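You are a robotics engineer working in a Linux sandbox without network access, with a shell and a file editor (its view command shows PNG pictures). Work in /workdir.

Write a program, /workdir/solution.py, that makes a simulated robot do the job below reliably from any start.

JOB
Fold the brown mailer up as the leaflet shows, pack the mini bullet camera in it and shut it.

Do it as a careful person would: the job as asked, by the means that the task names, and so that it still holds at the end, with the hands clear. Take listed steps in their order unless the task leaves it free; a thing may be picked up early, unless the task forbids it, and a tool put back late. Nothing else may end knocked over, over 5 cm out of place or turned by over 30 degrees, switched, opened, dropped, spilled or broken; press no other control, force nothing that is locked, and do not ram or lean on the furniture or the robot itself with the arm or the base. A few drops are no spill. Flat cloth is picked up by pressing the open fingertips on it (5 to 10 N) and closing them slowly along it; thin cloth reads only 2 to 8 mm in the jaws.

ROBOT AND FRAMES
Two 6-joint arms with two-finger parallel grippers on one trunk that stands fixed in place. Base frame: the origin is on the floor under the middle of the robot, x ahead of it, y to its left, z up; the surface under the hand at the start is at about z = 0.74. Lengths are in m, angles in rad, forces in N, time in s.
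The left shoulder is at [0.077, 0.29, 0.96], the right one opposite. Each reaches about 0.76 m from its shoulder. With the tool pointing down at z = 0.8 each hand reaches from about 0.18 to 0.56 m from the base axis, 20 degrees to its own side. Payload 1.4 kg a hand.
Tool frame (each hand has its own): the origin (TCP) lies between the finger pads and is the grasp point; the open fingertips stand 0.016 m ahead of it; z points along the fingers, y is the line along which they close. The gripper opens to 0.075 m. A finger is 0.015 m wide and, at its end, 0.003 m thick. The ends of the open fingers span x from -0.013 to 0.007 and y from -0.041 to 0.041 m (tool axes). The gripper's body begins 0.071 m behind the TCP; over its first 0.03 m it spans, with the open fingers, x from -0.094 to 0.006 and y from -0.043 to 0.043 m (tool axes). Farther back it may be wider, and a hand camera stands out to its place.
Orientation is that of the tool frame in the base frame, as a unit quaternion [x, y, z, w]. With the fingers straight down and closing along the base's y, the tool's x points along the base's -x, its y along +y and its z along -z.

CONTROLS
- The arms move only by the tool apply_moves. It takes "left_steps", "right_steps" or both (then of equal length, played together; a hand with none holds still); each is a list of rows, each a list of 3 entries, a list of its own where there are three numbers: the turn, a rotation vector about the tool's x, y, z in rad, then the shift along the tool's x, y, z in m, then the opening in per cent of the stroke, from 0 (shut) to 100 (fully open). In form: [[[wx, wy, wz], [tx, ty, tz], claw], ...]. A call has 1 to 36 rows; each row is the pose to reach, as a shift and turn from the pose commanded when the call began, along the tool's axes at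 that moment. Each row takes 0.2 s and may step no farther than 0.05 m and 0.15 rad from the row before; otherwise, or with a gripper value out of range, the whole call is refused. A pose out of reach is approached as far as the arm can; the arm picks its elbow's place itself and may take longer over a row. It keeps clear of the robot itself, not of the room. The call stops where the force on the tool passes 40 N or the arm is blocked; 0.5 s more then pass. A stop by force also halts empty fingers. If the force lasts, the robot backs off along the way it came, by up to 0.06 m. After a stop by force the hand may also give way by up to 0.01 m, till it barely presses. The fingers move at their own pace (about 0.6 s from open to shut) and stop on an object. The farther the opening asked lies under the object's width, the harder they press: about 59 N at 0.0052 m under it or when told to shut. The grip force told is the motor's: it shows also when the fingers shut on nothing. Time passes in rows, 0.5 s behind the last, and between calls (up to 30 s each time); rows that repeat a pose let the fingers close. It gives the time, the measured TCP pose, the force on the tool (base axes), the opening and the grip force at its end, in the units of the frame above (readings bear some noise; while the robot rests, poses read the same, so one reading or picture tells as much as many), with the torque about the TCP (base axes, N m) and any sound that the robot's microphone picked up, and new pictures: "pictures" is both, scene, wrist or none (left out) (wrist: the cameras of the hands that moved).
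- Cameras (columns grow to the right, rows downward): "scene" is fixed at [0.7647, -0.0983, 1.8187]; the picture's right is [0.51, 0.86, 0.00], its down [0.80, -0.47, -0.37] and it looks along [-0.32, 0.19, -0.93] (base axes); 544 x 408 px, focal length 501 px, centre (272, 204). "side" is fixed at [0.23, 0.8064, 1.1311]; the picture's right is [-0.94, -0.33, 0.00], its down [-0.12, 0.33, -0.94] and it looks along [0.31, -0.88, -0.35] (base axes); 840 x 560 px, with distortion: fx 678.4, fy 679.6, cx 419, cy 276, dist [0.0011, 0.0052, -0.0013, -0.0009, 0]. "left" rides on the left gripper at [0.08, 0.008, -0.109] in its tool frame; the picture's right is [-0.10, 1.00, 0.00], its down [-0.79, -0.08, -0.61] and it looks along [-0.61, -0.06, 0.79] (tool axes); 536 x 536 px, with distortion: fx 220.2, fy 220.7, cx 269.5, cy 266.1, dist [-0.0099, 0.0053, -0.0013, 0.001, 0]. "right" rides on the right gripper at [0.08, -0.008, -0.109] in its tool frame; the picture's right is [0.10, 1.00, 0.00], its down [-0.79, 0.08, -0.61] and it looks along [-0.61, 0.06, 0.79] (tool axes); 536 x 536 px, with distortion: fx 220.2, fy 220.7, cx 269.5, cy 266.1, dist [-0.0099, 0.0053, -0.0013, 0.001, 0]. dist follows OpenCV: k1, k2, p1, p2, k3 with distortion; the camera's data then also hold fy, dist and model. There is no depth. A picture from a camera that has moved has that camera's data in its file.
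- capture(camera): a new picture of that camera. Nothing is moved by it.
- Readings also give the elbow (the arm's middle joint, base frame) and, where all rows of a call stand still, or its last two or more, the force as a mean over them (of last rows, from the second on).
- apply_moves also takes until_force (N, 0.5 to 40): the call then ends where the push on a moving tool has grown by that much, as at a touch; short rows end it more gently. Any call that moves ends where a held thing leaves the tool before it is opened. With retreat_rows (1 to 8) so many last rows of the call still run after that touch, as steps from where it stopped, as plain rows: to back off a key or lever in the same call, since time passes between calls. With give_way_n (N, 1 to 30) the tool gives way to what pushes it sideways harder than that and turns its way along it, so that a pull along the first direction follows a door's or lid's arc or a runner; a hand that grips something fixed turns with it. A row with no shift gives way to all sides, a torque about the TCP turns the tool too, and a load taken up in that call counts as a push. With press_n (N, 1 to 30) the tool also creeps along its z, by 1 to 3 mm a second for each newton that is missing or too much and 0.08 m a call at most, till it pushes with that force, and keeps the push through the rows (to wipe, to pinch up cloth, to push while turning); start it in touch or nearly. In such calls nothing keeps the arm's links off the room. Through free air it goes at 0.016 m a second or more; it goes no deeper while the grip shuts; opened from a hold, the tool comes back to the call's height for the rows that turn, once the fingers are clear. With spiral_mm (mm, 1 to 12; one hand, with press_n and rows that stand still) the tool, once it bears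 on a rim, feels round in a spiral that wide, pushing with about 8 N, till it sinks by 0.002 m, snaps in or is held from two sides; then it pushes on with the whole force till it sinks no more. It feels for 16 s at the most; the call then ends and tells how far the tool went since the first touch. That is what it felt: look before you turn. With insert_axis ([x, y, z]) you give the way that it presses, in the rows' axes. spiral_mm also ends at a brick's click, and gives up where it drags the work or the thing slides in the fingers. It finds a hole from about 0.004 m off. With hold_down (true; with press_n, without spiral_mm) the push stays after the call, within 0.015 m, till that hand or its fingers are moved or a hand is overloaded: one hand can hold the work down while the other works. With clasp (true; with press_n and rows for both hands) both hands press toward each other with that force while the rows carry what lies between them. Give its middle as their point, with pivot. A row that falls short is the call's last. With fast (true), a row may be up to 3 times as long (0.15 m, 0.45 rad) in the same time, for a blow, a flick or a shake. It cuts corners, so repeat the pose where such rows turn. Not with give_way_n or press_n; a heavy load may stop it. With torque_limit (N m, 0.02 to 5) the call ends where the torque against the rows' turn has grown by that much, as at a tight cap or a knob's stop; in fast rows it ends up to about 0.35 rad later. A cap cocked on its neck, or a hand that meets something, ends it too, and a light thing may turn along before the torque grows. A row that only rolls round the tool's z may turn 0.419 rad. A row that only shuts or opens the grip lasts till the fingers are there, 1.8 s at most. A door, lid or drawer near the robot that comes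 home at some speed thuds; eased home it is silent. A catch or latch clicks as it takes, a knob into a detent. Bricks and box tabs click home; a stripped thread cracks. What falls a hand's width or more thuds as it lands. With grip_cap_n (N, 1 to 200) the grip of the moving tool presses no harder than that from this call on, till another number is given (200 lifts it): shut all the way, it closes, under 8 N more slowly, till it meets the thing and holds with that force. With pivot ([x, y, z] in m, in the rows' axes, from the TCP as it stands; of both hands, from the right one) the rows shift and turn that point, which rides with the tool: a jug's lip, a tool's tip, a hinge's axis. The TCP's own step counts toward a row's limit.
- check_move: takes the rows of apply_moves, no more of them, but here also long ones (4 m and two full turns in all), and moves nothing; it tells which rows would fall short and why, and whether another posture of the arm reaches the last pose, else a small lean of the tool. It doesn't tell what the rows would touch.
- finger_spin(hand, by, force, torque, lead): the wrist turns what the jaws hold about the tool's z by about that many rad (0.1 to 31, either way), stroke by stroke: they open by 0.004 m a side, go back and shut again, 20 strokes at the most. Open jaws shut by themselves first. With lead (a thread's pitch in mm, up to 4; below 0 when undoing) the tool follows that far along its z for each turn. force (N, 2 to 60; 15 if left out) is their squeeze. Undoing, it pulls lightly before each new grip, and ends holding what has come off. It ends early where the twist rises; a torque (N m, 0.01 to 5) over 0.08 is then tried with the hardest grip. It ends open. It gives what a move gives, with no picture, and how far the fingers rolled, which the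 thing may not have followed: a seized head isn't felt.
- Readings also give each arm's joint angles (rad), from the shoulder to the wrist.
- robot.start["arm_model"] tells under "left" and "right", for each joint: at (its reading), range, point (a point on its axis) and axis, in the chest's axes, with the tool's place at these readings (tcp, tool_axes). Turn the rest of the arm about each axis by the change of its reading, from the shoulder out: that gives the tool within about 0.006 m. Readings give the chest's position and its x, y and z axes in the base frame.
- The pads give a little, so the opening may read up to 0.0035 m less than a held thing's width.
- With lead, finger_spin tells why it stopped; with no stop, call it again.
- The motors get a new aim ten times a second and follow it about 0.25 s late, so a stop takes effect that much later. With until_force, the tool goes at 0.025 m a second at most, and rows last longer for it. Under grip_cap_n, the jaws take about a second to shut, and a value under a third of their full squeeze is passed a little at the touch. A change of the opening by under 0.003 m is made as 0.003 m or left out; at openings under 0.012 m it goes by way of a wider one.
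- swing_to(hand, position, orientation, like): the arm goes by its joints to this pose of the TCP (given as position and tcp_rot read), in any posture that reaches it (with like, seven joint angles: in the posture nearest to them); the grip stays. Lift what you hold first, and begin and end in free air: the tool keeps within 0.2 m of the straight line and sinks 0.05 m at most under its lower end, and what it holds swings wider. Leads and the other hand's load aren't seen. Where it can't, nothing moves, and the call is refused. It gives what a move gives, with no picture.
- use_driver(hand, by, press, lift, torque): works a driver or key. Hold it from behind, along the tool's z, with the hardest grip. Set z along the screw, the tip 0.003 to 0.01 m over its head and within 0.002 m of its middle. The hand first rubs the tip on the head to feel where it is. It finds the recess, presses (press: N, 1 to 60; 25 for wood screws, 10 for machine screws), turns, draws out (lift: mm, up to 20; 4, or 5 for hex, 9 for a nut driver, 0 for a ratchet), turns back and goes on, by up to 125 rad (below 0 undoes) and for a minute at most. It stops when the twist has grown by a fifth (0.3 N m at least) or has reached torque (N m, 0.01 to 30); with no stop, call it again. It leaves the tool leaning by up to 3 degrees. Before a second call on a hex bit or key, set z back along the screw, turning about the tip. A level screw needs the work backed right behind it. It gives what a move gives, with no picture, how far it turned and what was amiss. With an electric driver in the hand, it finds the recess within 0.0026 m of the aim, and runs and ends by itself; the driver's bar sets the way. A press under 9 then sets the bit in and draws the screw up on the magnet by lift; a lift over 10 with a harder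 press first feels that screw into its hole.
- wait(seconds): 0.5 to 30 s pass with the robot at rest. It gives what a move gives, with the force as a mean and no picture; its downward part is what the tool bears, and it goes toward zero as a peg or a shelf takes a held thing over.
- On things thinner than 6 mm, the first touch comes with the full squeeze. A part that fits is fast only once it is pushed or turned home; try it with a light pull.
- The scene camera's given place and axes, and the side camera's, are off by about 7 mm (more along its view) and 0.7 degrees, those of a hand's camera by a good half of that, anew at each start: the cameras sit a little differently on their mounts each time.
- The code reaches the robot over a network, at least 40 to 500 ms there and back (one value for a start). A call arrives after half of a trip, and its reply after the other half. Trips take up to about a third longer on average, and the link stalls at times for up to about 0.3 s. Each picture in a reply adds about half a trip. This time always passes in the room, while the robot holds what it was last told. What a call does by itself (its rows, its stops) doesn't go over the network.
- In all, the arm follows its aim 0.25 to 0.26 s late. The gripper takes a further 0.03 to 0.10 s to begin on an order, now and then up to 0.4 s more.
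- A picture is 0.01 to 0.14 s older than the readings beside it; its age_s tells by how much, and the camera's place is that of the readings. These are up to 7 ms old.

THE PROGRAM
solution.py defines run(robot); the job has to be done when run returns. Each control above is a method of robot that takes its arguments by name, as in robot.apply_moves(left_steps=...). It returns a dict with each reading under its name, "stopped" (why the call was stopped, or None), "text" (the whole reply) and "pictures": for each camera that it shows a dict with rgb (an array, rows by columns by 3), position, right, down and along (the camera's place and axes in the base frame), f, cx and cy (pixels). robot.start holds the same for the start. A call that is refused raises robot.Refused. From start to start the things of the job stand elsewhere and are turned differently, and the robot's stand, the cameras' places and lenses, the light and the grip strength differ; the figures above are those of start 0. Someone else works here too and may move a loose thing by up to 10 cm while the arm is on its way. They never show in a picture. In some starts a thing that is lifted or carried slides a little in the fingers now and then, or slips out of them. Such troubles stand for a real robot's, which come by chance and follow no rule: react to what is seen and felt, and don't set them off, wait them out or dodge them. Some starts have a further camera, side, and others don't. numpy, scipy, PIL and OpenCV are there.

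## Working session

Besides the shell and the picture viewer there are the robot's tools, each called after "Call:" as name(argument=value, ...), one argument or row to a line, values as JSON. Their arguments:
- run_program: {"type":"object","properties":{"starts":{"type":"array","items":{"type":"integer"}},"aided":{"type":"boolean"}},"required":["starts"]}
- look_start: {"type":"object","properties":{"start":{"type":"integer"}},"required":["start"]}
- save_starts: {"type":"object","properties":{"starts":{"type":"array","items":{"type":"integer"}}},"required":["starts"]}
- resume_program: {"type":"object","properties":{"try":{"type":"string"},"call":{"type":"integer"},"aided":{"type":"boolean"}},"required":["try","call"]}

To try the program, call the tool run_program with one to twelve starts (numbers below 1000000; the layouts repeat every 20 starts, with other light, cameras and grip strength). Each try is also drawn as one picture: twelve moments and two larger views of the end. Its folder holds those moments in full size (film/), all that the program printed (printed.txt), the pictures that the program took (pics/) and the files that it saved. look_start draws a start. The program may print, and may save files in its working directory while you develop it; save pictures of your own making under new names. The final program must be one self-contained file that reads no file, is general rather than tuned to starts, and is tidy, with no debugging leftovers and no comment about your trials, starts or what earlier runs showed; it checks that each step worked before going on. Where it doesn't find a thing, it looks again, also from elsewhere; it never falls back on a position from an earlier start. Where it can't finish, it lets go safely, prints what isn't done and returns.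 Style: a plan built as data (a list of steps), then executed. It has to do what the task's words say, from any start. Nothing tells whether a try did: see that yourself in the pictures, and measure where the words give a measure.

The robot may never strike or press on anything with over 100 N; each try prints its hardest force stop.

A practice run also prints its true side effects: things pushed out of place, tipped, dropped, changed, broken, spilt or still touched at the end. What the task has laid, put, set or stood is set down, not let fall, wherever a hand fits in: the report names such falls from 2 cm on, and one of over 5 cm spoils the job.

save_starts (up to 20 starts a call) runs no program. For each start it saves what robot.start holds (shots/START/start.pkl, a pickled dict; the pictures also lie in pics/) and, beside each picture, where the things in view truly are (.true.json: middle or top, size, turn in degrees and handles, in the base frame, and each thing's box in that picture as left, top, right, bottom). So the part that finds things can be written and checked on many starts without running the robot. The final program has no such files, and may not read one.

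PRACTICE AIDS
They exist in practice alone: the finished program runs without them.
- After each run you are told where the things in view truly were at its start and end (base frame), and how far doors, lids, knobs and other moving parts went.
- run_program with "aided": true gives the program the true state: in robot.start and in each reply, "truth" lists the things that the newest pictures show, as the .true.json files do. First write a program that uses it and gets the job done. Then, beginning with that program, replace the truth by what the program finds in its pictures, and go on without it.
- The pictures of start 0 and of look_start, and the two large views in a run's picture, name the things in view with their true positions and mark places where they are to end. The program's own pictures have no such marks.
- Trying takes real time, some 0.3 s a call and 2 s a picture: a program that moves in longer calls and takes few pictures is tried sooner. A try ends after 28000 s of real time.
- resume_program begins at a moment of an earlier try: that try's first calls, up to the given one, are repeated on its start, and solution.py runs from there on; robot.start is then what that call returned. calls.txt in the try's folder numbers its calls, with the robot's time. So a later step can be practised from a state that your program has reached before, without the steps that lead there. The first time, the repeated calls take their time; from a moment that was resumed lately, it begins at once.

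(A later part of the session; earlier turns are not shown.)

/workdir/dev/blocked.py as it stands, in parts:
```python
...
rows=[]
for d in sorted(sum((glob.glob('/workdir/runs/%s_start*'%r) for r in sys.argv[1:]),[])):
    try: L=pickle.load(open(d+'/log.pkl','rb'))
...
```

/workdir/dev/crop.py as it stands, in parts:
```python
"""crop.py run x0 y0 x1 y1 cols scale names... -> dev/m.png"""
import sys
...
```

Call:
run_program(
  starts=[100,101,102,103,104,105,106,107,108,109],
)

```text
start 100: the program ran to its end; ended at 896 s after 676 calls; force stops 0; side effects: none; picture: runs/094_start100/film.png
truly, at the start (base frame, m): brown mailer middle [0.401, 0.1, 0.741], turned -80.0 degrees; mini bullet camera middle [0.537, -0.235, 0.761], turned 145.0 degrees; brown mailer inside top [0.405, 0.101, 0.743], turned -80.0 degrees; brown mailer left inner wall middle [0.369, 0.284, 0.741], turned to 0.0 degrees (shut 90.0, open 0.0); brown mailer left wall top middle [0.375, 0.253, 0.741], turned to 0.0 degrees (shut 90.0, open 0.0); brown mailer left outer wall middle [0.38, 0.221, 0.741], turned to -0.0 degrees (shut 90.0, open 0.0); brown mailer left front ear middle [0.301, 0.199, 0.741], turned to -0.0 degrees (shut 90.0, open 0.0); brown mailer left back ear middle [0.462, 0.226, 0.741], turned to 0.0 degrees (shut 90.0, open 0.0); brown mailer left lid wing middle [0.546, 0.23, 0.741], turned to 0.0 degrees (shut 90.0, open 0.0)
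truly, at the end (base frame, m): brown mailer left wall top middle [0.406, 0.114, 0.8], turned to 84.6 degrees (shut 90.0, open 0.0); brown mailer left outer wall middle [0.406, 0.118, 0.771], turned to 89.5 degrees (shut 90.0, open 0.0); brown mailer left lid wing middle [0.407, 0.107, 0.776], turned to 89.0 degrees (shut 90.0, open 0.0); brown mailer right wall top middle [0.409, -0.066, 0.8], turned to 85.5 degrees (shut 90.0, open 0.0); brown mailer right outer wall middle [0.409, -0.069, 0.771], turned to 89.6 degrees (shut 90.0, open 0.0); brown mailer right inner wall middle [0.409, -0.063, 0.772], turned to 94.4 degrees (shut 90.0, open 0.0); brown mailer right lid wing middle [0.409, -0.058, 0.776], turned to 88.3 degrees (shut 90.0, open 0.0); brown mailer lid middle [0.408, 0.024, 0.797], turned to 91.3 degrees (shut 90.0, open 0.0); brown mailer front wall middle [0.353, 0.023, 0.77], turned to 89.2 degrees (shut 90.0, open 0.0); brown mailer back wall middle [0.461, 0.025, 0.771], turned to 91.2 degrees (shut 90.0, open 0.0)
truly, parts that move: brown mailer left inner wall turns from 90 (shut) to 0 (open) degrees: 0 at the start, 0 to 105.9 on the way, 94.7 at the end; brown mailer left wall top turns from 90 (shut) to 0 (open) degrees: 0 at the start, 0 to 91.4 on the way, 84.6 at the end; brown mailer left outer wall turns from 90 (shut) to 0 (open) degrees: -0 at the start, -1.5 to 90.3 on the way, 89.5 at the end; brown mailer left front ear turns from 90 (shut) to 0 (open) degrees: -0 at the start, -36.6 to 163.7 on the way, 89.5 at the end; brown mailer left back ear turns from 90 (shut) to 0 (open) degrees: 0 at the start, 0 to 150.9 on the way, 89.5 at the end; brown mailer left lid wing turns from 90 (shut) to 0 (open) degrees: 0 at the start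, -16.2 to 162.1 on the way, 89 at the end; brown mailer right inner wall turns from 90 (shut) to 0 (open) degrees: 0 at the start, 0 to 109.3 on the way, 94.4 at the end; brown mailer right wall top turns from 90 (shut) to 0 (open) degrees: 0 at the start, 0 to 98 on the way, 85.5 at the end

start 101: the program ran to its end; ended at 1198 s after 737 calls; force stops 0; side effects: none; picture: runs/094_start101/film.png
truly, at the start (base frame, m): brown mailer middle [0.338, 0.14, 0.741], turned -128.0 degrees; mini bullet camera middle [0.375, -0.235, 0.761], turned -69.0 degrees; brown mailer inside top [0.341, 0.138, 0.743], turned -128.0 degrees; brown mailer front wall middle [0.273, 0.191, 0.741], turned to 0.0 degrees (shut 90.0, open 0.0); brown mailer left outer wall middle [0.413, 0.237, 0.741], turned to -0.0 degrees (shut 90.0, open 0.0); brown mailer left front ear middle [0.343, 0.28, 0.741], turned to -0.0 degrees (shut 90.0, open 0.0); brown mailer left wall top middle [0.433, 0.263, 0.741], turned to 0.0 degrees (shut 90.0, open 0.0); brown mailer right lid wing middle [0.406, -0.042, 0.741], turned to 0.0 degrees (shut 90.0, open 0.0); brown mailer right back ear middle [0.333, 0.0, 0.741], turned to 0.0 degrees (shut 90.0, open 0.0); brown mailer back wall middle [0.404, 0.089, 0.741], turned to -0.0 degrees (shut 90.0, open 0.0); brown mailer left back ear middle [0.472, 0.18, 0.741], turned to 0.0 degrees (shut 90.0, open 0.0); brown mailer right inner wall middle [0.224, -0.007, 0.741], turned to 0.0 degrees (shut 90.0, open 0.0); brown mailer left inner wall middle [0.452, 0.288, 0.741], turned to 0.0 degrees (shut 90.0, open 0.0); brown mailer right wall top middle [0.243, 0.018, 0.741], turned to 0.0 degrees (shut 90.0, open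 0.0); brown mailer right outer wall middle [0.263, 0.043, 0.741], turned to -0.0 degrees (shut 90.0, open 0.0); brown mailer right front ear middle [0.204, 0.1, 0.741], turned to -0.0 degrees (shut 90.0, open 0.0)
truly, at the end (base frame, m): brown mailer middle [0.433, 0.018, 0.741], turned -89.0 degrees; brown mailer left wall top middle [0.431, 0.108, 0.8], turned to 85.0 degrees (shut 90.0, open 0.0); brown mailer left outer wall middle [0.431, 0.112, 0.771], turned to 89.5 degrees (shut 90.0, open 0.0); brown mailer left inner wall middle [0.431, 0.105, 0.772], turned to 94.2 degrees (shut 90.0, open 0.0); brown mailer left lid wing middle [0.432, 0.101, 0.776], turned to 89.0 degrees (shut 90.0, open 0.0); brown mailer right wall top middle [0.434, -0.072, 0.8], turned to 86.9 degrees (shut 90.0, open 0.0); brown mailer right outer wall middle [0.434, -0.075, 0.771], turned to 89.5 degrees (shut 90.0, open 0.0); brown mailer right inner wall middle [0.434, -0.068, 0.771], turned to 92.3 degrees (shut 90.0, open 0.0); brown mailer right lid wing middle [0.435, -0.064, 0.776], turned to 88.9 degrees (shut 90.0, open 0.0); brown mailer lid middle [0.433, 0.018, 0.797], turned to 91.2 degrees (shut 90.0, open 0.0); brown mailer front wall middle [0.378, 0.017, 0.77], turned to 89.3 degrees (shut 90.0, open 0.0); brown mailer back wall middle [0.486, 0.019, 0.771], turned to 91.2 degrees (shut 90.0, open 0.0); mailer leaflet middle [0.704, 0.039, 0.873], turned -90.0 degrees
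truly, parts that move: brown mailer front wall turns from 90 (shut) to 0 (open) degrees: 0 at the start, 0 to 146.9 on the way, 89.3 at the end; brown mailer left outer wall turns from 90 (shut) to 0 (open) degrees: -0 at the start, -2.6 to 90.3 on the way, 89.5 at the end; brown mailer left front ear turns from 90 (shut) to 0 (open) degrees: -0 at the start, -27.9 to 150.5 on the way, 89.5 at the end; brown mailer left wall top turns from 90 (shut) to 0 (open) degrees: 0 at the start, 0 to 94.9 on the way, 85 at the end; brown mailer right lid wing turns from 90 (shut) to 0 (open) degrees: 0 at the start, 0 to 161.1 on the way, 88.9 at the end; brown mailer right back ear turns from 90 (shut) to 0 (open) degrees: 0 at the start, -0.4 to 161.6 on the way, 89.5 at the end; brown mailer back wall turns from 90 (shut) to 0 (open) degrees: -0 at the start, -0 to 130.5 on the way, 91.2 at the end; brown mailer left back ear turns from 90 (shut) to 0 (open) degrees: 0 at the start, 0 to 154.2 on the way, 89.5 at the end
bend the tuck flap: the left arm cannot get there

start 102: the program ran to its end; ended at 1013 s after 698 calls; force stops 0; side effects: none; picture: runs/094_start102/film.png
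truly, at the start (base frame, m): brown mailer middle [0.272, 0.145, 0.741], turned -101.0 degrees; mini bullet camera middle [0.378, -0.123, 0.761], turned -137.0 degrees; brown mailer inside top [0.276, 0.144, 0.743], turned -101.0 degrees; brown mailer left outer wall middle [0.295, 0.265, 0.741], turned to -0.0 degrees (shut 90.0, open 0.0); brown mailer left wall top middle [0.301, 0.297, 0.741], turned to 0.0 degrees (shut 90.0, open 0.0); brown mailer right inner wall middle [0.237, -0.038, 0.741], turned to 0.0 degrees (shut 90.0, open 0.0); brown mailer right wall top middle [0.243, -0.007, 0.741], turned to 0.0 degrees (shut 90.0, open 0.0); brown mailer left inner wall middle [0.307, 0.328, 0.741], turned to 0.0 degrees (shut 90.0, open 0.0); brown mailer left front ear middle [0.213, 0.272, 0.741], turned to -0.0 degrees (shut 90.0, open 0.0); brown mailer right outer wall middle [0.249, 0.025, 0.741], turned to -0.0 degrees (shut 90.0, open 0.0); brown mailer left back ear middle [0.373, 0.241, 0.741], turned to 0.0 degrees (shut 90.0, open 0.0); brown mailer right back ear middle [0.331, 0.018, 0.741], turned to 0.0 degrees (shut 90.0, open 0.0); brown mailer right front ear middle [0.17, 0.049, 0.741], turned to -0.0 degrees (shut 90.0, open 0.0); brown mailer front wall middle [0.191, 0.161, 0.741], turned to 0.0 degrees (shut 90.0, open 0.0); brown mailer back wall middle [0.354, 0.13, 0.741], turned to -0.0 degrees (shut 90.0, open 0.0); brown mailer right lid wing middle [0.415, 0.013, 0.741], turned to 0.0 degrees (shut 90.0, open 0.0)
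truly, at the end (base frame, m): brown mailer left wall top middle [0.397, 0.103, 0.8], turned to 86.0 degrees (shut 90.0, open 0.0); brown mailer left outer wall middle [0.397, 0.106, 0.771], turned to 89.5 degrees (shut 90.0, open 0.0); brown mailer right wall top middle [0.402, -0.078, 0.799], turned to 93.8 degrees (shut 90.0, open 0.0); brown mailer left inner wall middle [0.397, 0.099, 0.771], turned to 93.3 degrees (shut 90.0, open 0.0); brown mailer left lid wing middle [0.398, 0.095, 0.776], turned to 89.0 degrees (shut 90.0, open 0.0); brown mailer right outer wall middle [0.402, -0.081, 0.771], turned to 89.6 degrees (shut 90.0, open 0.0); brown mailer right inner wall middle [0.402, -0.074, 0.771], turned to 86.3 degrees (shut 90.0, open 0.0); brown mailer right lid wing middle [0.403, -0.07, 0.776], turned to 88.0 degrees (shut 90.0, open 0.0); brown mailer lid middle [0.4, 0.013, 0.797], turned to 91.3 degrees (shut 90.0, open 0.0); brown mailer front wall middle [0.345, 0.011, 0.77], turned to 89.2 degrees (shut 90.0, open 0.0); brown mailer back wall middle [0.453, 0.014, 0.771], turned to 91.2 degrees (shut 90.0, open 0.0); mailer leaflet middle [0.722, 0.223, 0.873], turned -107.0 degrees
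truly, parts that move: brown mailer left outer wall turns from 90 (shut) to 0 (open) degrees: -0 at the start, -1.7 to 90 on the way, 89.5 at the end; brown mailer left wall top turns from 90 (shut) to 0 (open) degrees: 0 at the start, 0 to 97.9 on the way, 86 at the end; brown mailer right inner wall turns from 90 (shut) to 0 (open) degrees: 0 at the start, 0 to 101.4 on the way, 86.3 at the end; brown mailer right wall top turns from 90 (shut) to 0 (open) degrees: 0 at the start, 0 to 98 on the way, 93.8 at the end; brown mailer left inner wall turns from 90 (shut) to 0 (open) degrees: 0 at the start, 0 to 102.3 on the way, 93.3 at the end; brown mailer left front ear turns from 90 (shut) to 0 (open) degrees: -0 at the start, -58.9 to 155.4 on the way, 89.5 at the end; brown mailer right outer wall turns from 90 (shut) to 0 (open) degrees: -0 at the start, -0 to 90.5 on the way, 89.6 at the end; brown mailer left back ear turns from 90 (shut) to 0 (open) degrees: 0 at the start, 0 to 155.4 on the way, 89.5 at the end

start 103: the program ran to its end; ended at 874 s after 668 calls; force stops 0; side effects: none; picture: runs/094_start103/film.png
truly, at the start (base frame, m): brown mailer middle [0.38, 0.175, 0.741], turned -63.0 degrees; mini bullet camera middle [0.518, -0.122, 0.761], turned 93.0 degrees; brown mailer inside top [0.383, 0.177, 0.743], turned -63.0 degrees; brown mailer left back ear middle [0.4, 0.313, 0.741], turned to 0.0 degrees (shut 90.0, open 0.0); brown mailer left outer wall middle [0.323, 0.283, 0.741], turned to -0.0 degrees (shut 90.0, open 0.0); brown mailer left wall top middle [0.308, 0.312, 0.741], turned to 0.0 degrees (shut 90.0, open 0.0); brown mailer left inner wall middle [0.294, 0.34, 0.741], turned to 0.0 degrees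 (shut 90.0, open 0.0); brown mailer left front ear middle [0.255, 0.238, 0.741], turned to -0.0 degrees (shut 90.0, open 0.0); brown mailer back wall middle [0.454, 0.213, 0.741], turned to -0.0 degrees (shut 90.0, open 0.0); brown mailer left lid wing middle [0.479, 0.343, 0.741], turned to 0.0 degrees (shut 90.0, open 0.0); brown mailer lid middle [0.526, 0.251, 0.741], turned to -0.0 degrees (shut 90.0, open 0.0); brown mailer front wall middle [0.306, 0.137, 0.741], turned to 0.0 degrees (shut 90.0, open 0.0); brown mailer tuck flap middle [0.595, 0.287, 0.741], turned to -0.0 degrees (shut 90.0, open 0.0); brown mailer right back ear middle [0.505, 0.112, 0.741], turned to 0.0 degrees (shut 90.0, open 0.0); brown mailer right outer wall middle [0.436, 0.066, 0.741], turned to -0.0 degrees (shut 90.0, open 0.0); brown mailer right lid wing middle [0.574, 0.159, 0.741], turned to 0.0 degrees (shut 90.0, open 0.0)
truly, at the end (base frame, m): brown mailer left wall top middle [0.416, 0.108, 0.8], turned to 83.9 degrees (shut 90.0, open 0.0); brown mailer left outer wall middle [0.416, 0.111, 0.771], turned to 89.5 degrees (shut 90.0, open 0.0); brown mailer left inner wall middle [0.416, 0.104, 0.772], turned to 95.3 degrees (shut 90.0, open 0.0); brown mailer left lid wing middle [0.416, 0.1, 0.776], turned to 89.0 degrees (shut 90.0, open 0.0); brown mailer right wall top middle [0.411, -0.072, 0.799], turned to 94.0 degrees (shut 90.0, open 0.0); brown mailer right outer wall middle [0.411, -0.076, 0.771], turned to 89.6 degrees (shut 90.0, open 0.0); brown mailer right inner wall middle [0.411, -0.069, 0.771], turned to 86.2 degrees (shut 90.0, open 0.0); brown mailer right lid wing middle [0.412, -0.065, 0.776], turned to 87.9 degrees (shut 90.0, open 0.0);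 brown mailer lid middle [0.414, 0.018, 0.797], turned to 91.2 degrees (shut 90.0, open 0.0); brown mailer front wall middle [0.359, 0.019, 0.77], turned to 89.2 degrees (shut 90.0, open 0.0); brown mailer back wall middle [0.467, 0.016, 0.771], turned to 91.2 degrees (shut 90.0, open 0.0); mailer leaflet middle [0.78, 0.239, 0.873], turned -91.0 degrees
truly, parts that move: brown mailer left back ear turns from 90 (shut) to 0 (open) degrees: 0 at the start, 0 to 156.5 on the way, 89.5 at the end; brown mailer left outer wall turns from 90 (shut) to 0 (open) degrees: -0 at the start, -1.2 to 90.3 on the way, 89.5 at the end; brown mailer left wall top turns from 90 (shut) to 0 (open) degrees: 0 at the start, 0 to 96.9 on the way, 83.9 at the end; brown mailer left inner wall turns from 90 (shut) to 0 (open) degrees: 0 at the start, 0 to 111.3 on the way, 95.3 at the end; brown mailer left front ear turns from 90 (shut) to 0 (open) degrees: -0 at the start, -40.8 to 157.8 on the way, 89.5 at the end; brown mailer back wall turns from 90 (shut) to 0 (open) degrees: -0 at the start, -0 to 129.1 on the way, 91.2 at the end; brown mailer left lid wing turns from 90 (shut) to 0 (open) degrees: 0 at the start, -16.3 to 160.8 on the way, 89 at the end; brown mailer lid turns from 90 (shut) to 0 (open) degrees: -0 at the start, -18 to 91.3 on the way, 91.2 at the end
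set the bullet camera aside: the bullet camera is not between the fingers

start 104: the program ran to its end; ended at 920 s after 632 calls; force stops 0; side effects: none; picture: runs/094_start104/film.png
truly, at the start (base frame, m): brown mailer middle [0.336, 0.168, 0.741], turned -78.0 degrees; mini bullet camera middle [0.474, -0.111, 0.761], turned 84.0 degrees; brown mailer inside top [0.34, 0.169, 0.743], turned -78.0 degrees; brown mailer left outer wall middle [0.31, 0.288, 0.741], turned to -0.0 degrees (shut 90.0, open 0.0); brown mailer left wall top middle [0.303, 0.319, 0.741], turned to 0.0 degrees (shut 90.0, open 0.0); brown mailer left back ear middle [0.392, 0.296, 0.741], turned to 0.0 degrees (shut 90.0, open 0.0); brown mailer left inner wall middle [0.296, 0.35, 0.741], turned to 0.0 degrees (shut 90.0, open 0.0); brown mailer left front ear middle [0.232, 0.262, 0.741], turned to -0.0 degrees (shut 90.0, open 0.0); brown mailer back wall middle [0.417, 0.185, 0.741], turned to -0.0 degrees (shut 90.0, open 0.0); brown mailer front wall middle [0.255, 0.15, 0.741], turned to 0.0 degrees (shut 90.0, open 0.0); brown mailer left lid wing middle [0.475, 0.303, 0.741], turned to 0.0 degrees (shut 90.0, open 0.0); brown mailer lid middle [0.496, 0.202, 0.741], turned to -0.0 degrees (shut 90.0, open 0.0); brown mailer right outer wall middle [0.362, 0.048, 0.741], turned to -0.0 degrees (shut 90.0, open 0.0); brown mailer right back ear middle [0.439, 0.074, 0.741], turned to 0.0 degrees (shut 90.0, open 0.0); brown mailer right front ear middle [0.28, 0.04, 0.741], turned to -0.0 degrees (shut 90.0, open 0.0); brown mailer tuck flap middle [0.572, 0.219, 0.741], turned to -0.0 degrees (shut 90.0, open 0.0)
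truly, at the end (base frame, m): brown mailer left wall top middle [0.397, 0.117, 0.8], turned to 85.7 degrees (shut 90.0, open 0.0); brown mailer left outer wall middle [0.397, 0.12, 0.771], turned to 89.5 degrees (shut 90.0, open 0.0); brown mailer left inner wall middle [0.397, 0.113, 0.772], turned to 93.6 degrees (shut 90.0, open 0.0); brown mailer left lid wing middle [0.398, 0.109, 0.776], turned to 88.9 degrees (shut 90.0, open 0.0); brown mailer right wall top middle [0.396, -0.064, 0.8], turned to 86.1 degrees (shut 90.0, open 0.0); brown mailer right outer wall middle [0.396, -0.067, 0.771], turned to 89.5 degrees (shut 90.0, open 0.0); brown mailer right inner wall middle [0.396, -0.06, 0.771], turned to 93.2 degrees (shut 90.0, open 0.0); brown mailer right lid wing middle [0.397, -0.056, 0.776], turned to 89.4 degrees (shut 90.0, open 0.0); brown mailer lid middle [0.397, 0.027, 0.797], turned to 91.2 degrees (shut 90.0, open 0.0); brown mailer front wall middle [0.342, 0.027, 0.77], turned to 89.2 degrees (shut 90.0, open 0.0); brown mailer back wall middle [0.45, 0.026, 0.771], turned to 91.2 degrees (shut 90.0, open 0.0)
truly, parts that move: brown mailer left outer wall turns from 90 (shut) to 0 (open) degrees: -0 at the start, -2.3 to 90.3 on the way, 89.5 at the end; brown mailer left wall top turns from 90 (shut) to 0 (open) degrees: 0 at the start, -0.1 to 97.9 on the way, 85.7 at the end; brown mailer left back ear turns from 90 (shut) to 0 (open) degrees: 0 at the start, 0 to 153.4 on the way, 89.5 at the end; brown mailer left inner wall turns from 90 (shut) to 0 (open) degrees: 0 at the start, -0.1 to 102.6 on the way, 93.6 at the end; brown mailer left front ear turns from 90 (shut) to 0 (open) degrees: -0 at the start, -40 to 159.9 on the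 way, 89.5 at the end; brown mailer back wall turns from 90 (shut) to 0 (open) degrees: -0 at the start, -0 to 129.5 on the way, 91.2 at the end; brown mailer front wall turns from 90 (shut) to 0 (open) degrees: 0 at the start, 0 to 149.9 on the way, 89.2 at the end; brown mailer left lid wing turns from 90 (shut) to 0 (open) degrees: 0 at the start, -14.8 to 161.1 on the way, 88.9 at the end
pack the bullet camera: the bullet camera is not between the fingers

start 105: the program ran to its end; ended at 927 s after 608 calls; force stops 0; side effects: none; picture: runs/094_start105/film.png
truly, at the start (base frame, m): brown mailer middle [0.297, 0.05, 0.741], turned -95.0 degrees; mini bullet camera middle [0.393, -0.268, 0.761], turned 108.0 degrees; brown mailer inside top [0.301, 0.05, 0.743], turned -95.0 degrees; brown mailer left outer wall middle [0.308, 0.172, 0.741], turned to -0.0 degrees (shut 90.0, open 0.0); brown mailer back wall middle [0.38, 0.043, 0.741], turned to -0.0 degrees (shut 90.0, open 0.0); brown mailer left back ear middle [0.389, 0.156, 0.741], turned to 0.0 degrees (shut 90.0, open 0.0); brown mailer left wall top middle [0.311, 0.205, 0.741], turned to 0.0 degrees (shut 90.0, open 0.0); brown mailer front wall middle [0.215, 0.058, 0.741], turned to 0.0 degrees (shut 90.0, open 0.0); brown mailer left front ear middle [0.226, 0.171, 0.741], turned to -0.0 degrees (shut 90.0, open 0.0); brown mailer left inner wall middle [0.314, 0.236, 0.741], turned to 0.0 degrees (shut 90.0, open 0.0); brown mailer left lid wing middle [0.471, 0.139, 0.741], turned to 0.0 degrees (shut 90.0, open 0.0); brown mailer lid middle [0.461, 0.036, 0.741], turned to -0.0 degrees (shut 90.0, open 0.0); brown mailer right outer wall middle [0.287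, -0.072, 0.741], turned to -0.0 degrees (shut 90.0, open 0.0); brown mailer right back ear middle [0.369, -0.07, 0.741], turned to 0.0 degrees (shut 90.0, open 0.0); brown mailer right front ear middle [0.206, -0.056, 0.741], turned to -0.0 degrees (shut 90.0, open 0.0); brown mailer right wall top middle [0.284, -0.104, 0.741], turned to 0.0 degrees (shut 90.0, open 0.0)
truly, at the end (base frame, m): brown mailer middle [0.409, 0.008, 0.741], turned -90.0 degrees; brown mailer left wall top middle [0.41, 0.098, 0.8], turned to 82.4 degrees (shut 90.0, open 0.0); brown mailer left outer wall middle [0.41, 0.102, 0.771], turned to 89.6 degrees (shut 90.0, open 0.0); brown mailer left inner wall middle [0.41, 0.094, 0.772], turned to 96.8 degrees (shut 90.0, open 0.0); brown mailer left lid wing middle [0.41, 0.09, 0.776], turned to 89.0 degrees (shut 90.0, open 0.0); brown mailer right wall top middle [0.409, -0.082, 0.8], turned to 84.6 degrees (shut 90.0, open 0.0); brown mailer right outer wall middle [0.409, -0.086, 0.771], turned to 89.5 degrees (shut 90.0, open 0.0); brown mailer right inner wall middle [0.409, -0.078, 0.772], turned to 94.6 degrees (shut 90.0, open 0.0); brown mailer right lid wing middle [0.409, -0.074, 0.776], turned to 89.0 degrees (shut 90.0, open 0.0); brown mailer lid middle [0.409, 0.008, 0.797], turned to 91.3 degrees (shut 90.0, open 0.0); brown mailer front wall middle [0.355, 0.008, 0.77], turned to 89.2 degrees (shut 90.0, open 0.0); brown mailer tuck flap middle [0.358, 0.008, 0.769], turned to 88.5 degrees (shut 90.0, open 0.0); brown mailer back wall middle [0.462, 0.008, 0.771], turned to 91.2 degrees (shut 90.0, open 0.0); mailer leaflet middle [0.697, 0.035, 0.873], turned -86.0 degrees
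truly, parts that move: brown mailer left outer wall turns from 90 (shut) to 0 (open) degrees: -0 at the start, -1.9 to 90.3 on the way, 89.6 at the end; brown mailer back wall turns from 90 (shut) to 0 (open) degrees: -0 at the start, -0 to 130.4 on the way, 91.2 at the end; brown mailer left back ear turns from 90 (shut) to 0 (open) degrees: 0 at the start, 0 to 155.9 on the way, 89.5 at the end; brown mailer left wall top turns from 90 (shut) to 0 (open) degrees: 0 at the start, -0.1 to 97.6 on the way, 82.4 at the end; brown mailer front wall turns from 90 (shut) to 0 (open) degrees: 0 at the start, 0 to 146.5 on the way, 89.2 at the end; brown mailer left front ear turns from 90 (shut) to 0 (open) degrees: -0 at the start, -27.9 to 150.2 on the way, 89.5 at the end; brown mailer left inner wall turns from 90 (shut) to 0 (open) degrees: 0 at the start, 0 to 110.4 on the way, 96.8 at the end; brown mailer left lid wing turns from 90 (shut) to 0 (open) degrees: 0 at the start, -15.7 to 162 on the way, 89 at the end
pack the bullet camera: the bullet camera is not between the fingers

start 106: the program ran to its end; ended at 1170 s after 764 calls; force stops 1, the hardest at 41 N; side effects: none; picture: runs/094_start106/film.png
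truly, at the start (base frame, m): brown mailer middle [0.384, 0.15, 0.741], turned -68.0 degrees; mini bullet camera middle [0.474, -0.173, 0.761], turned -87.0 degrees; brown mailer inside top [0.388, 0.152, 0.743], turned -68.0 degrees; brown mailer left outer wall middle [0.337, 0.264, 0.741], turned to -0.0 degrees (shut 90.0, open 0.0); brown mailer left front ear middle [0.265, 0.224, 0.741], turned to -0.0 degrees (shut 90.0, open 0.0); brown mailer left wall top middle [0.325, 0.293, 0.741], turned to 0.0 degrees (shut 90.0, open 0.0); brown mailer left inner wall middle [0.313, 0.323, 0.741], turned to 0.0 degrees (shut 90.0, open 0.0); brown mailer left back ear middle [0.416, 0.287, 0.741], turned to 0.0 degrees (shut 90.0, open 0.0); brown mailer front wall middle [0.307, 0.119, 0.741], turned to 0.0 degrees (shut 90.0, open 0.0); brown mailer back wall middle [0.461, 0.182, 0.741], turned to -0.0 degrees (shut 90.0, open 0.0); brown mailer left lid wing middle [0.497, 0.309, 0.741], turned to 0.0 degrees (shut 90.0, open 0.0); brown mailer lid middle [0.536, 0.213, 0.741], turned to -0.0 degrees (shut 90.0, open 0.0); brown mailer right front ear middle [0.352, 0.014, 0.741], turned to -0.0 degrees (shut 90.0, open 0.0); brown mailer right outer wall middle [0.431, 0.037, 0.741], turned to -0.0 degrees (shut 90.0, open 0.0); brown mailer right back ear middle [0.503, 0.077, 0.741], turned to 0.0 degrees (shut 90.0, open 0.0); brown mailer right wall top middle [0.443, 0.007, 0.741], turned to 0.0 degrees (shut 90.0, open 0.0)
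truly, at the end (base frame, m): brown mailer left wall top middle [0.425, 0.086, 0.8], turned to 85.1 degrees (shut 90.0, open 0.0); brown mailer right wall top middle [0.421, -0.095, 0.8], turned to 83.9 degrees (shut 90.0, open 0.0); brown mailer left outer wall middle [0.425, 0.089, 0.771], turned to 89.5 degrees (shut 90.0, open 0.0); brown mailer left inner wall middle [0.425, 0.082, 0.772], turned to 94.2 degrees (shut 90.0, open 0.0); brown mailer left lid wing middle [0.425, 0.078, 0.776], turned to 88.9 degrees (shut 90.0, open 0.0); brown mailer right outer wall middle [0.421, -0.098, 0.771], turned to 89.5 degrees (shut 90.0, open 0.0); brown mailer right inner wall middle [0.422, -0.091, 0.772], turned to 95.4 degrees (shut 90.0, open 0.0); brown mailer right lid wing middle [0.422, -0.087, 0.776], turned to 88.9 degrees (shut 90.0, open 0.0); brown mailer lid middle [0.423, -0.005, 0.797], turned to 91.0 degrees (shut 90.0, open 0.0); brown mailer front wall middle [0.369, -0.004, 0.77], turned to 89.2 degrees (shut 90.0, open 0.0); brown mailer tuck flap middle [0.372, -0.004, 0.77], turned to 89.7 degrees (shut 90.0, open 0.0); brown mailer back wall middle [0.476, -0.006, 0.771], turned to 91.2 degrees (shut 90.0, open 0.0)
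truly, parts that move: brown mailer left outer wall turns from 90 (shut) to 0 (open) degrees: -0 at the start, -2.3 to 90.1 on the way, 89.5 at the end; brown mailer left front ear turns from 90 (shut) to 0 (open) degrees: -0 at the start, -28.8 to 154.6 on the way, 89.5 at the end; brown mailer left wall top turns from 90 (shut) to 0 (open) degrees: 0 at the start, 0 to 95.8 on the way, 85.1 at the end; brown mailer left inner wall turns from 90 (shut) to 0 (open) degrees: 0 at the start, -0.1 to 103.6 on the way, 94.2 at the end; brown mailer left back ear turns from 90 (shut) to 0 (open) degrees: 0 at the start, 0 to 150.7 on the way, 89.5 at the end; brown mailer front wall turns from 90 (shut) to 0 (open) degrees: 0 at the start, 0 to 147.4 on the way, 89.2 at the end; brown mailer back wall turns from 90 (shut) to 0 (open) degrees: -0 at the start, -0 to 129.5 on the way, 91.2 at the end; brown mailer left lid wing turns from 90 (shut) to 0 (open) degrees: 0 at the start, -14.4 to 160.8 on the way, 88.9 at the end

start 107: the program ran to its end; ended at 918 s after 691 calls; force stops 0; side effects: none; picture: runs/094_start107/film.png
truly, at the start (base frame, m): brown mailer middle [0.422, 0.157, 0.741], turned -58.0 degrees; mini bullet camera middle [0.467, -0.106, 0.761], turned 98.0 degrees; brown mailer inside top [0.426, 0.159, 0.743], turned -58.0 degrees; brown mailer left front ear middle [0.293, 0.21, 0.741], turned to -0.0 degrees (shut 90.0, open 0.0); brown mailer left outer wall middle [0.358, 0.261, 0.741], turned to -0.0 degrees (shut 90.0, open 0.0); brown mailer left wall top middle [0.341, 0.288, 0.741], turned to 0.0 degrees (shut 90.0, open 0.0); brown mailer left inner wall middle [0.324, 0.315, 0.741], turned to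 0.0 degrees (shut 90.0, open 0.0); brown mailer front wall middle [0.352, 0.113, 0.741], turned to 0.0 degrees (shut 90.0, open 0.0); brown mailer left back ear middle [0.432, 0.296, 0.741], turned to 0.0 degrees (shut 90.0, open 0.0); brown mailer back wall middle [0.493, 0.201, 0.741], turned to -0.0 degrees (shut 90.0, open 0.0); brown mailer left lid wing middle [0.508, 0.331, 0.741], turned to 0.0 degrees (shut 90.0, open 0.0); brown mailer right front ear middle [0.413, 0.017, 0.741], turned to -0.0 degrees (shut 90.0, open 0.0); brown mailer lid middle [0.562, 0.243, 0.741], turned to -0.0 degrees (shut 90.0, open 0.0); brown mailer right outer wall middle [0.487, 0.053, 0.741], turned to -0.0 degrees (shut 90.0, open 0.0); brown mailer right back ear middle [0.551, 0.103, 0.741], turned to 0.0 degrees (shut 90.0, open 0.0); brown mailer right wall top middle [0.504, 0.025, 0.741], turned to 0.0 degrees (shut 90.0, open 0.0)
truly, at the end (base frame, m): brown mailer left wall top middle [0.419, 0.12, 0.8], turned to 85.4 degrees (shut 90.0, open 0.0); brown mailer left outer wall middle [0.419, 0.123, 0.771], turned to 89.5 degrees (shut 90.0, open 0.0); brown mailer left inner wall middle [0.419, 0.116, 0.772], turned to 93.9 degrees (shut 90.0, open 0.0); brown mailer left lid wing middle [0.42, 0.112, 0.776], turned to 89.0 degrees (shut 90.0, open 0.0); brown mailer right wall top middle [0.426, -0.06, 0.8], turned to 83.9 degrees (shut 90.0, open 0.0); brown mailer right outer wall middle [0.426, -0.063, 0.771], turned to 89.5 degrees (shut 90.0, open 0.0); brown mailer right inner wall middle [0.426, -0.056, 0.772], turned to 95.3 degrees (shut 90.0, open 0.0); brown mailer right lid wing middle [0.427, -0.052, 0.776], turned to 89.0 degrees (shut 90.0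, open 0.0); brown mailer lid middle [0.423, 0.03, 0.797], turned to 91.3 degrees (shut 90.0, open 0.0); brown mailer front wall middle [0.368, 0.028, 0.77], turned to 89.2 degrees (shut 90.0, open 0.0); brown mailer back wall middle [0.476, 0.032, 0.771], turned to 91.2 degrees (shut 90.0, open 0.0)
truly, parts that move: brown mailer left front ear turns from 90 (shut) to 0 (open) degrees: -0 at the start, -48.4 to 153.3 on the way, 89.5 at the end; brown mailer left outer wall turns from 90 (shut) to 0 (open) degrees: -0 at the start, -1.9 to 90.3 on the way, 89.5 at the end; brown mailer left wall top turns from 90 (shut) to 0 (open) degrees: 0 at the start, -0.1 to 97.7 on the way, 85.4 at the end; brown mailer left inner wall turns from 90 (shut) to 0 (open) degrees: 0 at the start, 0 to 108.9 on the way, 93.9 at the end; brown mailer front wall turns from 90 (shut) to 0 (open) degrees: 0 at the start, 0 to 152.5 on the way, 89.2 at the end; brown mailer left back ear turns from 90 (shut) to 0 (open) degrees: 0 at the start, 0 to 153.2 on the way, 89.5 at the end; brown mailer back wall turns from 90 (shut) to 0 (open) degrees: -0 at the start, -0 to 129.2 on the way, 91.2 at the end; brown mailer left lid wing turns from 90 (shut) to 0 (open) degrees: 0 at the start, -16.2 to 159.1 on the way, 89 at the end

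start 108: the program ran to its end; ended at 850 s after 619 calls; force stops 2, the hardest at 40 N; side effects: none; picture: runs/094_start108/film.png
truly, at the start (base frame, m): brown mailer middle [0.282, 0.057, 0.741], turned -108.0 degrees; mini bullet camera middle [0.475, -0.231, 0.761], turned 125.0 degrees; brown mailer inside top [0.286, 0.056, 0.743], turned -108.0 degrees; brown mailer front wall middle [0.204, 0.083, 0.741], turned to 0.0 degrees (shut 90.0, open 0.0); brown mailer back wall middle [0.362, 0.032, 0.741], turned to -0.0 degrees (shut 90.0, open 0.0); brown mailer left front ear middle [0.24, 0.191, 0.741], turned to -0.0 degrees (shut 90.0, open 0.0); brown mailer left outer wall middle [0.32, 0.174, 0.741], turned to -0.0 degrees (shut 90.0, open 0.0); brown mailer right front ear middle [0.17, -0.026, 0.741], turned to -0.0 degrees (shut 90.0, open 0.0); brown mailer right outer wall middle [0.245, -0.059, 0.741], turned to -0.0 degrees (shut 90.0, open 0.0); brown mailer left wall top middle [0.33, 0.205, 0.741], turned to 0.0 degrees (shut 90.0, open 0.0); brown mailer left back ear middle [0.395, 0.141, 0.741], turned to 0.0 degrees (shut 90.0, open 0.0); brown mailer right wall top middle [0.235, -0.09, 0.741], turned to 0.0 degrees (shut 90.0, open 0.0); brown mailer right back ear middle [0.325, -0.076, 0.741], turned to 0.0 degrees (shut 90.0, open 0.0); brown mailer left inner wall middle [0.34, 0.235, 0.741], turned to 0.0 degrees (shut 90.0, open 0.0); brown mailer right inner wall middle [0.225, -0.12, 0.741], turned to 0.0 degrees (shut 90.0, open 0.0); brown mailer lid middle [0.439, 0.007, 0.741], turned to -0.0 degrees (shut 90.0, open 0.0)
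truly, at the end (base frame, m): brown mailer middle [0.408, 0.037, 0.741], turned -90.0 degrees; brown mailer left wall top middle [0.409, 0.127, 0.8], turned to 85.0 degrees (shut 90.0, open 0.0); brown mailer left outer wall middle [0.409, 0.131, 0.771], turned to 89.5 degrees (shut 90.0, open 0.0); brown mailer left inner wall middle [0.409, 0.124, 0.772], turned to 94.2 degrees (shut 90.0, open 0.0); brown mailer left lid wing middle [0.409, 0.12, 0.776], turned to 89.0 degrees (shut 90.0, open 0.0); brown mailer right wall top middle [0.407, -0.053, 0.8], turned to 86.4 degrees (shut 90.0, open 0.0); brown mailer right outer wall middle [0.407, -0.056, 0.771], turned to 89.5 degrees (shut 90.0, open 0.0); brown mailer right inner wall middle [0.407, -0.049, 0.771], turned to 92.9 degrees (shut 90.0, open 0.0); brown mailer right lid wing middle [0.408, -0.045, 0.776], turned to 88.9 degrees (shut 90.0, open 0.0); brown mailer lid middle [0.408, 0.037, 0.797], turned to 91.2 degrees (shut 90.0, open 0.0); brown mailer front wall middle [0.354, 0.038, 0.77], turned to 89.2 degrees (shut 90.0, open 0.0); brown mailer tuck flap middle [0.357, 0.038, 0.77], turned to 88.7 degrees (shut 90.0, open 0.0); brown mailer back wall middle [0.461, 0.037, 0.771], turned to 91.2 degrees (shut 90.0, open 0.0)
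truly, parts that move: brown mailer front wall turns from 90 (shut) to 0 (open) degrees: 0 at the start, 0 to 147.7 on the way, 89.2 at the end; brown mailer back wall turns from 90 (shut) to 0 (open) degrees: -0 at the start, -0.1 to 129.5 on the way, 91.2 at the end; brown mailer left front ear turns from 90 (shut) to 0 (open) degrees: -0 at the start, -30.4 to 158.5 on the way, 89.5 at the end; brown mailer left outer wall turns from 90 (shut) to 0 (open) degrees: -0 at the start, -1.3 to 90.1 on the way, 89.5 at the end; brown mailer right front ear turns from 90 (shut) to 0 (open) degrees: -0 at the start, -30.4 to 154.6 on the way, 89.5 at the end; brown mailer right outer wall turns from 90 (shut) to 0 (open) degrees: -0 at the start, -0 to 90.4 on the way, 89.5 at the end; brown mailer left wall top turns from 90 (shut) to 0 (open) degrees: 0 at the start, 0 to 92.6 on the way, 85 at the end; brown mailer left back ear turns from 90 (shut) to 0 (open) degrees: 0 at the start, 0 to 157.3 on the way, 89.5 at the end

start 109: the program ran to its end; ended at 1057 s after 754 calls; force stops 0; side effects: none; picture: runs/094_start109/film.png
truly, at the start (base frame, m): brown mailer middle [0.405, 0.043, 0.741], turned -63.0 degrees; mini bullet camera middle [0.512, -0.253, 0.761], turned 73.0 degrees; brown mailer inside top [0.409, 0.045, 0.743], turned -63.0 degrees; brown mailer left front ear middle [0.281, 0.108, 0.741], turned to -0.0 degrees (shut 90.0, open 0.0); brown mailer left outer wall middle [0.351, 0.153, 0.741], turned to -0.0 degrees (shut 90.0, open 0.0); brown mailer left wall top middle [0.336, 0.182, 0.741], turned to 0.0 degrees (shut 90.0, open 0.0); brown mailer front wall middle [0.331, 0.006, 0.741], turned to 0.0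 degrees (shut 90.0, open 0.0); brown mailer left inner wall middle [0.322, 0.21, 0.741], turned to 0.0 degrees (shut 90.0, open 0.0); brown mailer left back ear middle [0.428, 0.181, 0.741], turned to 0.0 degrees (shut 90.0, open 0.0); brown mailer back wall middle [0.48, 0.08, 0.741], turned to -0.0 degrees (shut 90.0, open 0.0); brown mailer right front ear middle [0.383, -0.095, 0.741], turned to -0.0 degrees (shut 90.0, open 0.0); brown mailer left lid wing middle [0.507, 0.209, 0.741], turned to 0.0 degrees (shut 90.0, open 0.0); brown mailer right outer wall middle [0.46, -0.067, 0.741], turned to -0.0 degrees (shut 90.0, open 0.0); brown mailer lid middle [0.552, 0.116, 0.741], turned to -0.0 degrees (shut 90.0, open 0.0); brown mailer right back ear middle [0.529, -0.022, 0.741], turned to 0.0 degrees (shut 90.0, open 0.0); brown mailer right wall top middle [0.474, -0.096, 0.741], turned to 0.0 degrees (shut 90.0, open 0.0)
truly, at the end (base frame, m): brown mailer left wall top middle [0.411, 0.108, 0.8], turned to 82.5 degrees (shut 90.0, open 0.0); brown mailer left outer wall middle [0.412, 0.111, 0.771], turned to 89.6 degrees (shut 90.0, open 0.0); brown mailer left inner wall middle [0.411, 0.104, 0.772], turned to 96.7 degrees (shut 90.0, open 0.0); brown mailer left lid wing middle [0.412, 0.1, 0.776], turned to 89.0 degrees (shut 90.0, open 0.0); brown mailer right wall top middle [0.403, -0.072, 0.799], turned to 93.9 degrees (shut 90.0, open 0.0); brown mailer right outer wall middle [0.403, -0.076, 0.771], turned to 89.6 degrees (shut 90.0, open 0.0); brown mailer right inner wall middle [0.403, -0.069, 0.771], turned to 86.4 degrees (shut 90.0, open 0.0); brown mailer right lid wing middle [0.404, -0.065, 0.776], turned to 87.9 degrees (shut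 90.0, open 0.0); brown mailer lid middle [0.408, 0.018, 0.797], turned to 91.3 degrees (shut 90.0, open 0.0); brown mailer front wall middle [0.353, 0.02, 0.77], turned to 89.2 degrees (shut 90.0, open 0.0); brown mailer tuck flap middle [0.356, 0.02, 0.769], turned to 88.4 degrees (shut 90.0, open 0.0); brown mailer back wall middle [0.461, 0.015, 0.771], turned to 91.2 degrees (shut 90.0, open 0.0)
truly, parts that move: brown mailer left front ear turns from 90 (shut) to 0 (open) degrees: -0 at the start, -40.9 to 152.3 on the way, 89.5 at the end; brown mailer left outer wall turns from 90 (shut) to 0 (open) degrees: -0 at the start, -1.6 to 90.3 on the way, 89.6 at the end; brown mailer left wall top turns from 90 (shut) to 0 (open) degrees: 0 at the start, -0.1 to 95.5 on the way, 82.5 at the end; brown mailer front wall turns from 90 (shut) to 0 (open) degrees: 0 at the start, 0 to 150.2 on the way, 89.2 at the end; brown mailer left inner wall turns from 90 (shut) to 0 (open) degrees: 0 at the start, 0 to 111 on the way, 96.7 at the end; brown mailer left back ear turns from 90 (shut) to 0 (open) degrees: 0 at the start, 0 to 154.7 on the way, 89.5 at the end; brown mailer back wall turns from 90 (shut) to 0 (open) degrees: -0 at the start, -0 to 129.2 on the way, 91.2 at the end; brown mailer right front ear turns from 90 (shut) to 0 (open) degrees: -0 at the start, -40.9 to 159.8 on the way, 89.5 at the end
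```

```bash
cd /workdir; ls runs/094_start104 runs/094_start104/film; cat runs/094_start10*/printed.txt; head -5 runs/094_start104/calls.txt
cp solution.py dev/final_v1.py
```

```text
runs/094_start104:
calls.txt
film
film.png
pics
printed.txt
solution.py

runs/094_start104/film:
00_0s.png
01_118s.png
02_317s.png
03_426s.png
04_544s.png
05_632s.png
06_675s.png
07_730s.png
08_790s.png
09_844s.png
10_896s.png
11_920s.png
bend the tuck flap: the left arm cannot get there
set the bullet camera aside: the bullet camera is not between the fingers
pack the bullet camera: the bullet camera is not between the fingers
pack the bullet camera: the bullet camera is not between the fingers
1 1.9 s apply_moves
2 3.5 s apply_moves
3 5.2 s apply_moves
4 6.1 s swing_to
5 6.3 s capture
```

View /workdir/runs/094_start104/film.png

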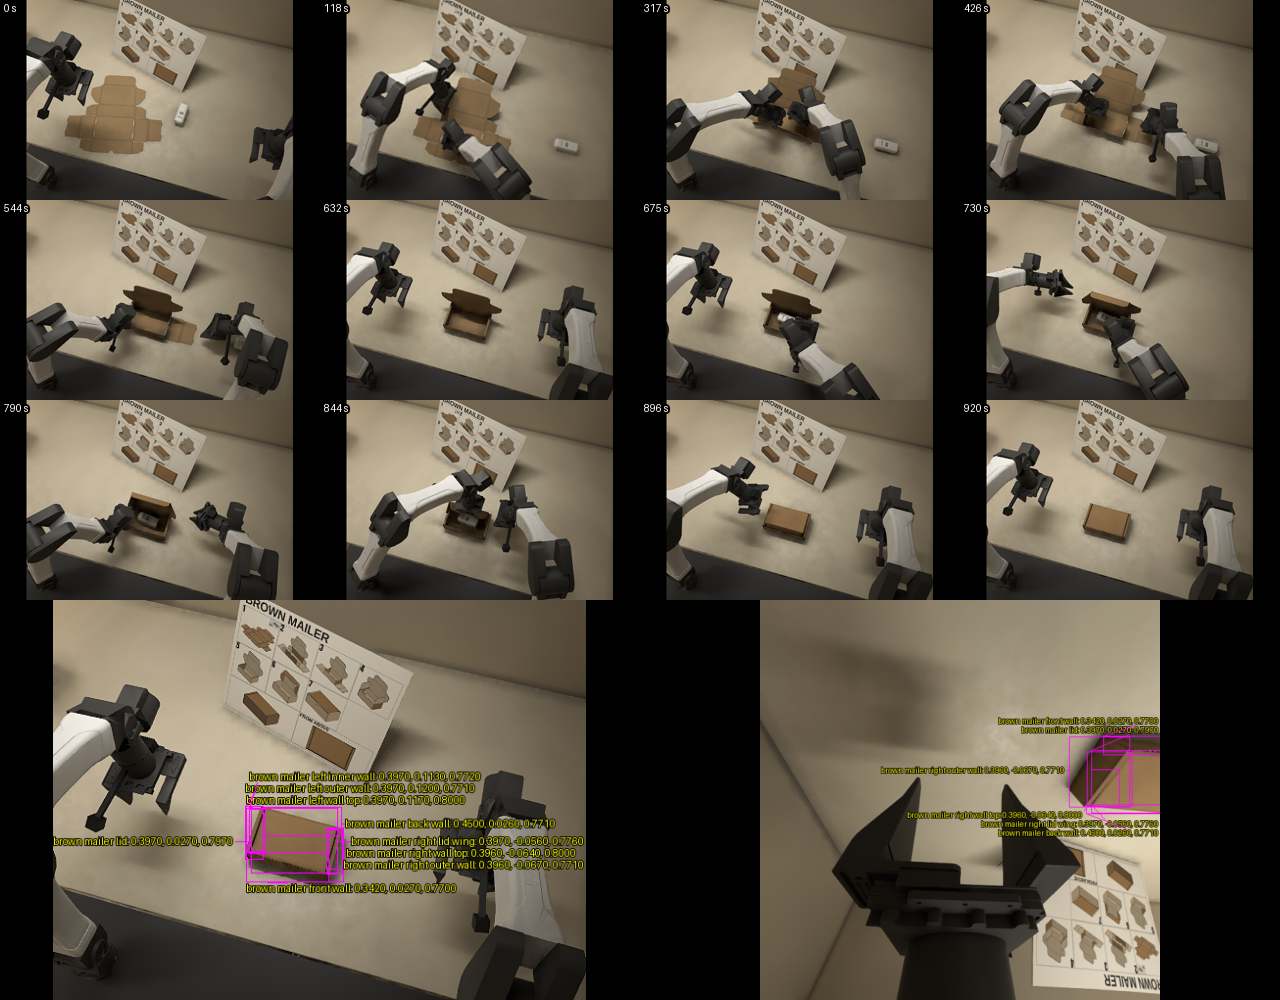

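```bash
cd /workdir && cat > dev/ends.py <<'E'
"""ends.py RUN: for each start, three late film frames"""
import sys,glob,cv2,numpy as np
O=[]
for d in sorted(glob.glob('runs/%s_start*'%sys.argv[1])):
    F=sorted(glob.glob(d+'/film/*.png'))
    for f in (F[8],F[9],F[-1]):
        im=cv2.imread(f); h,w=im.shape[:2]; im=cv2.resize(im[h//6:h*5//6,w//5:w*4//5],(250,208),interpolation=cv2.INTER_AREA); im=(255*(im/255.)**.75).astype('u1')
        cv2.putText(im,d.split('start')[1]+' '+f.split('_')[-1][:-4],(3,14),0,.5,(0,255,255)); O.append(im)
O+=[O[0]*0]*(-len(O)%6)
cv2.imwrite('dev/m.png',np.vstack([np.hstack(O[i:i+6]) for i in range(0,len(O),6)]))
E
python3 dev/ends.py 094; sed -n 1,32p runs/094_start103/calls.txt | tr '\n' ';'; ls runs/094_start103/pics | grep png | head -24 | tr '\n' ' '
```

```text
1 1.8 s apply_moves;2 2.6 s swing_to;3 4.1 s apply_moves;4 5.7 s apply_moves;5 5.7 s capture;6 5.8 s capture;7 5.9 s capture;8 8.2 s apply_moves;9 8.9 s swing_to;10 9.0 s capture;11 11.9 s apply_moves;12 12.0 s capture;13 12.2 s capture;14 12.4 s capture;15 12.5 s capture;16 14.7 s apply_moves;17 15.5 s swing_to;18 17.8 s apply_moves;19 18.6 s swing_to;20 18.6 s capture;21 19.5 s apply_moves;22 22.8 s apply_moves;23 26.8 s apply_moves;24 27.8 s apply_moves;25 29.1 s apply_moves;26 30.5 s apply_moves;27 33.0 s apply_moves;28 33.8 s swing_to;29 33.9 s capture;30 33.9 s capture;31 34.1 s capture;32 34.1 s capture;000_left.png 000_right.png 000_scene.png 000_side.png 006_left.png 007_right.png 008_scene.png 011_left.png 014_right.png 015_side.png 016_scene.png 017_right.png 023_right.png 034_scene.png 035_side.png 036_left.png 037_right.png 040_right.png 041_scene.png 042_right.png 044_right.png 056_right.png 061_scene.png 062_side.png 
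```

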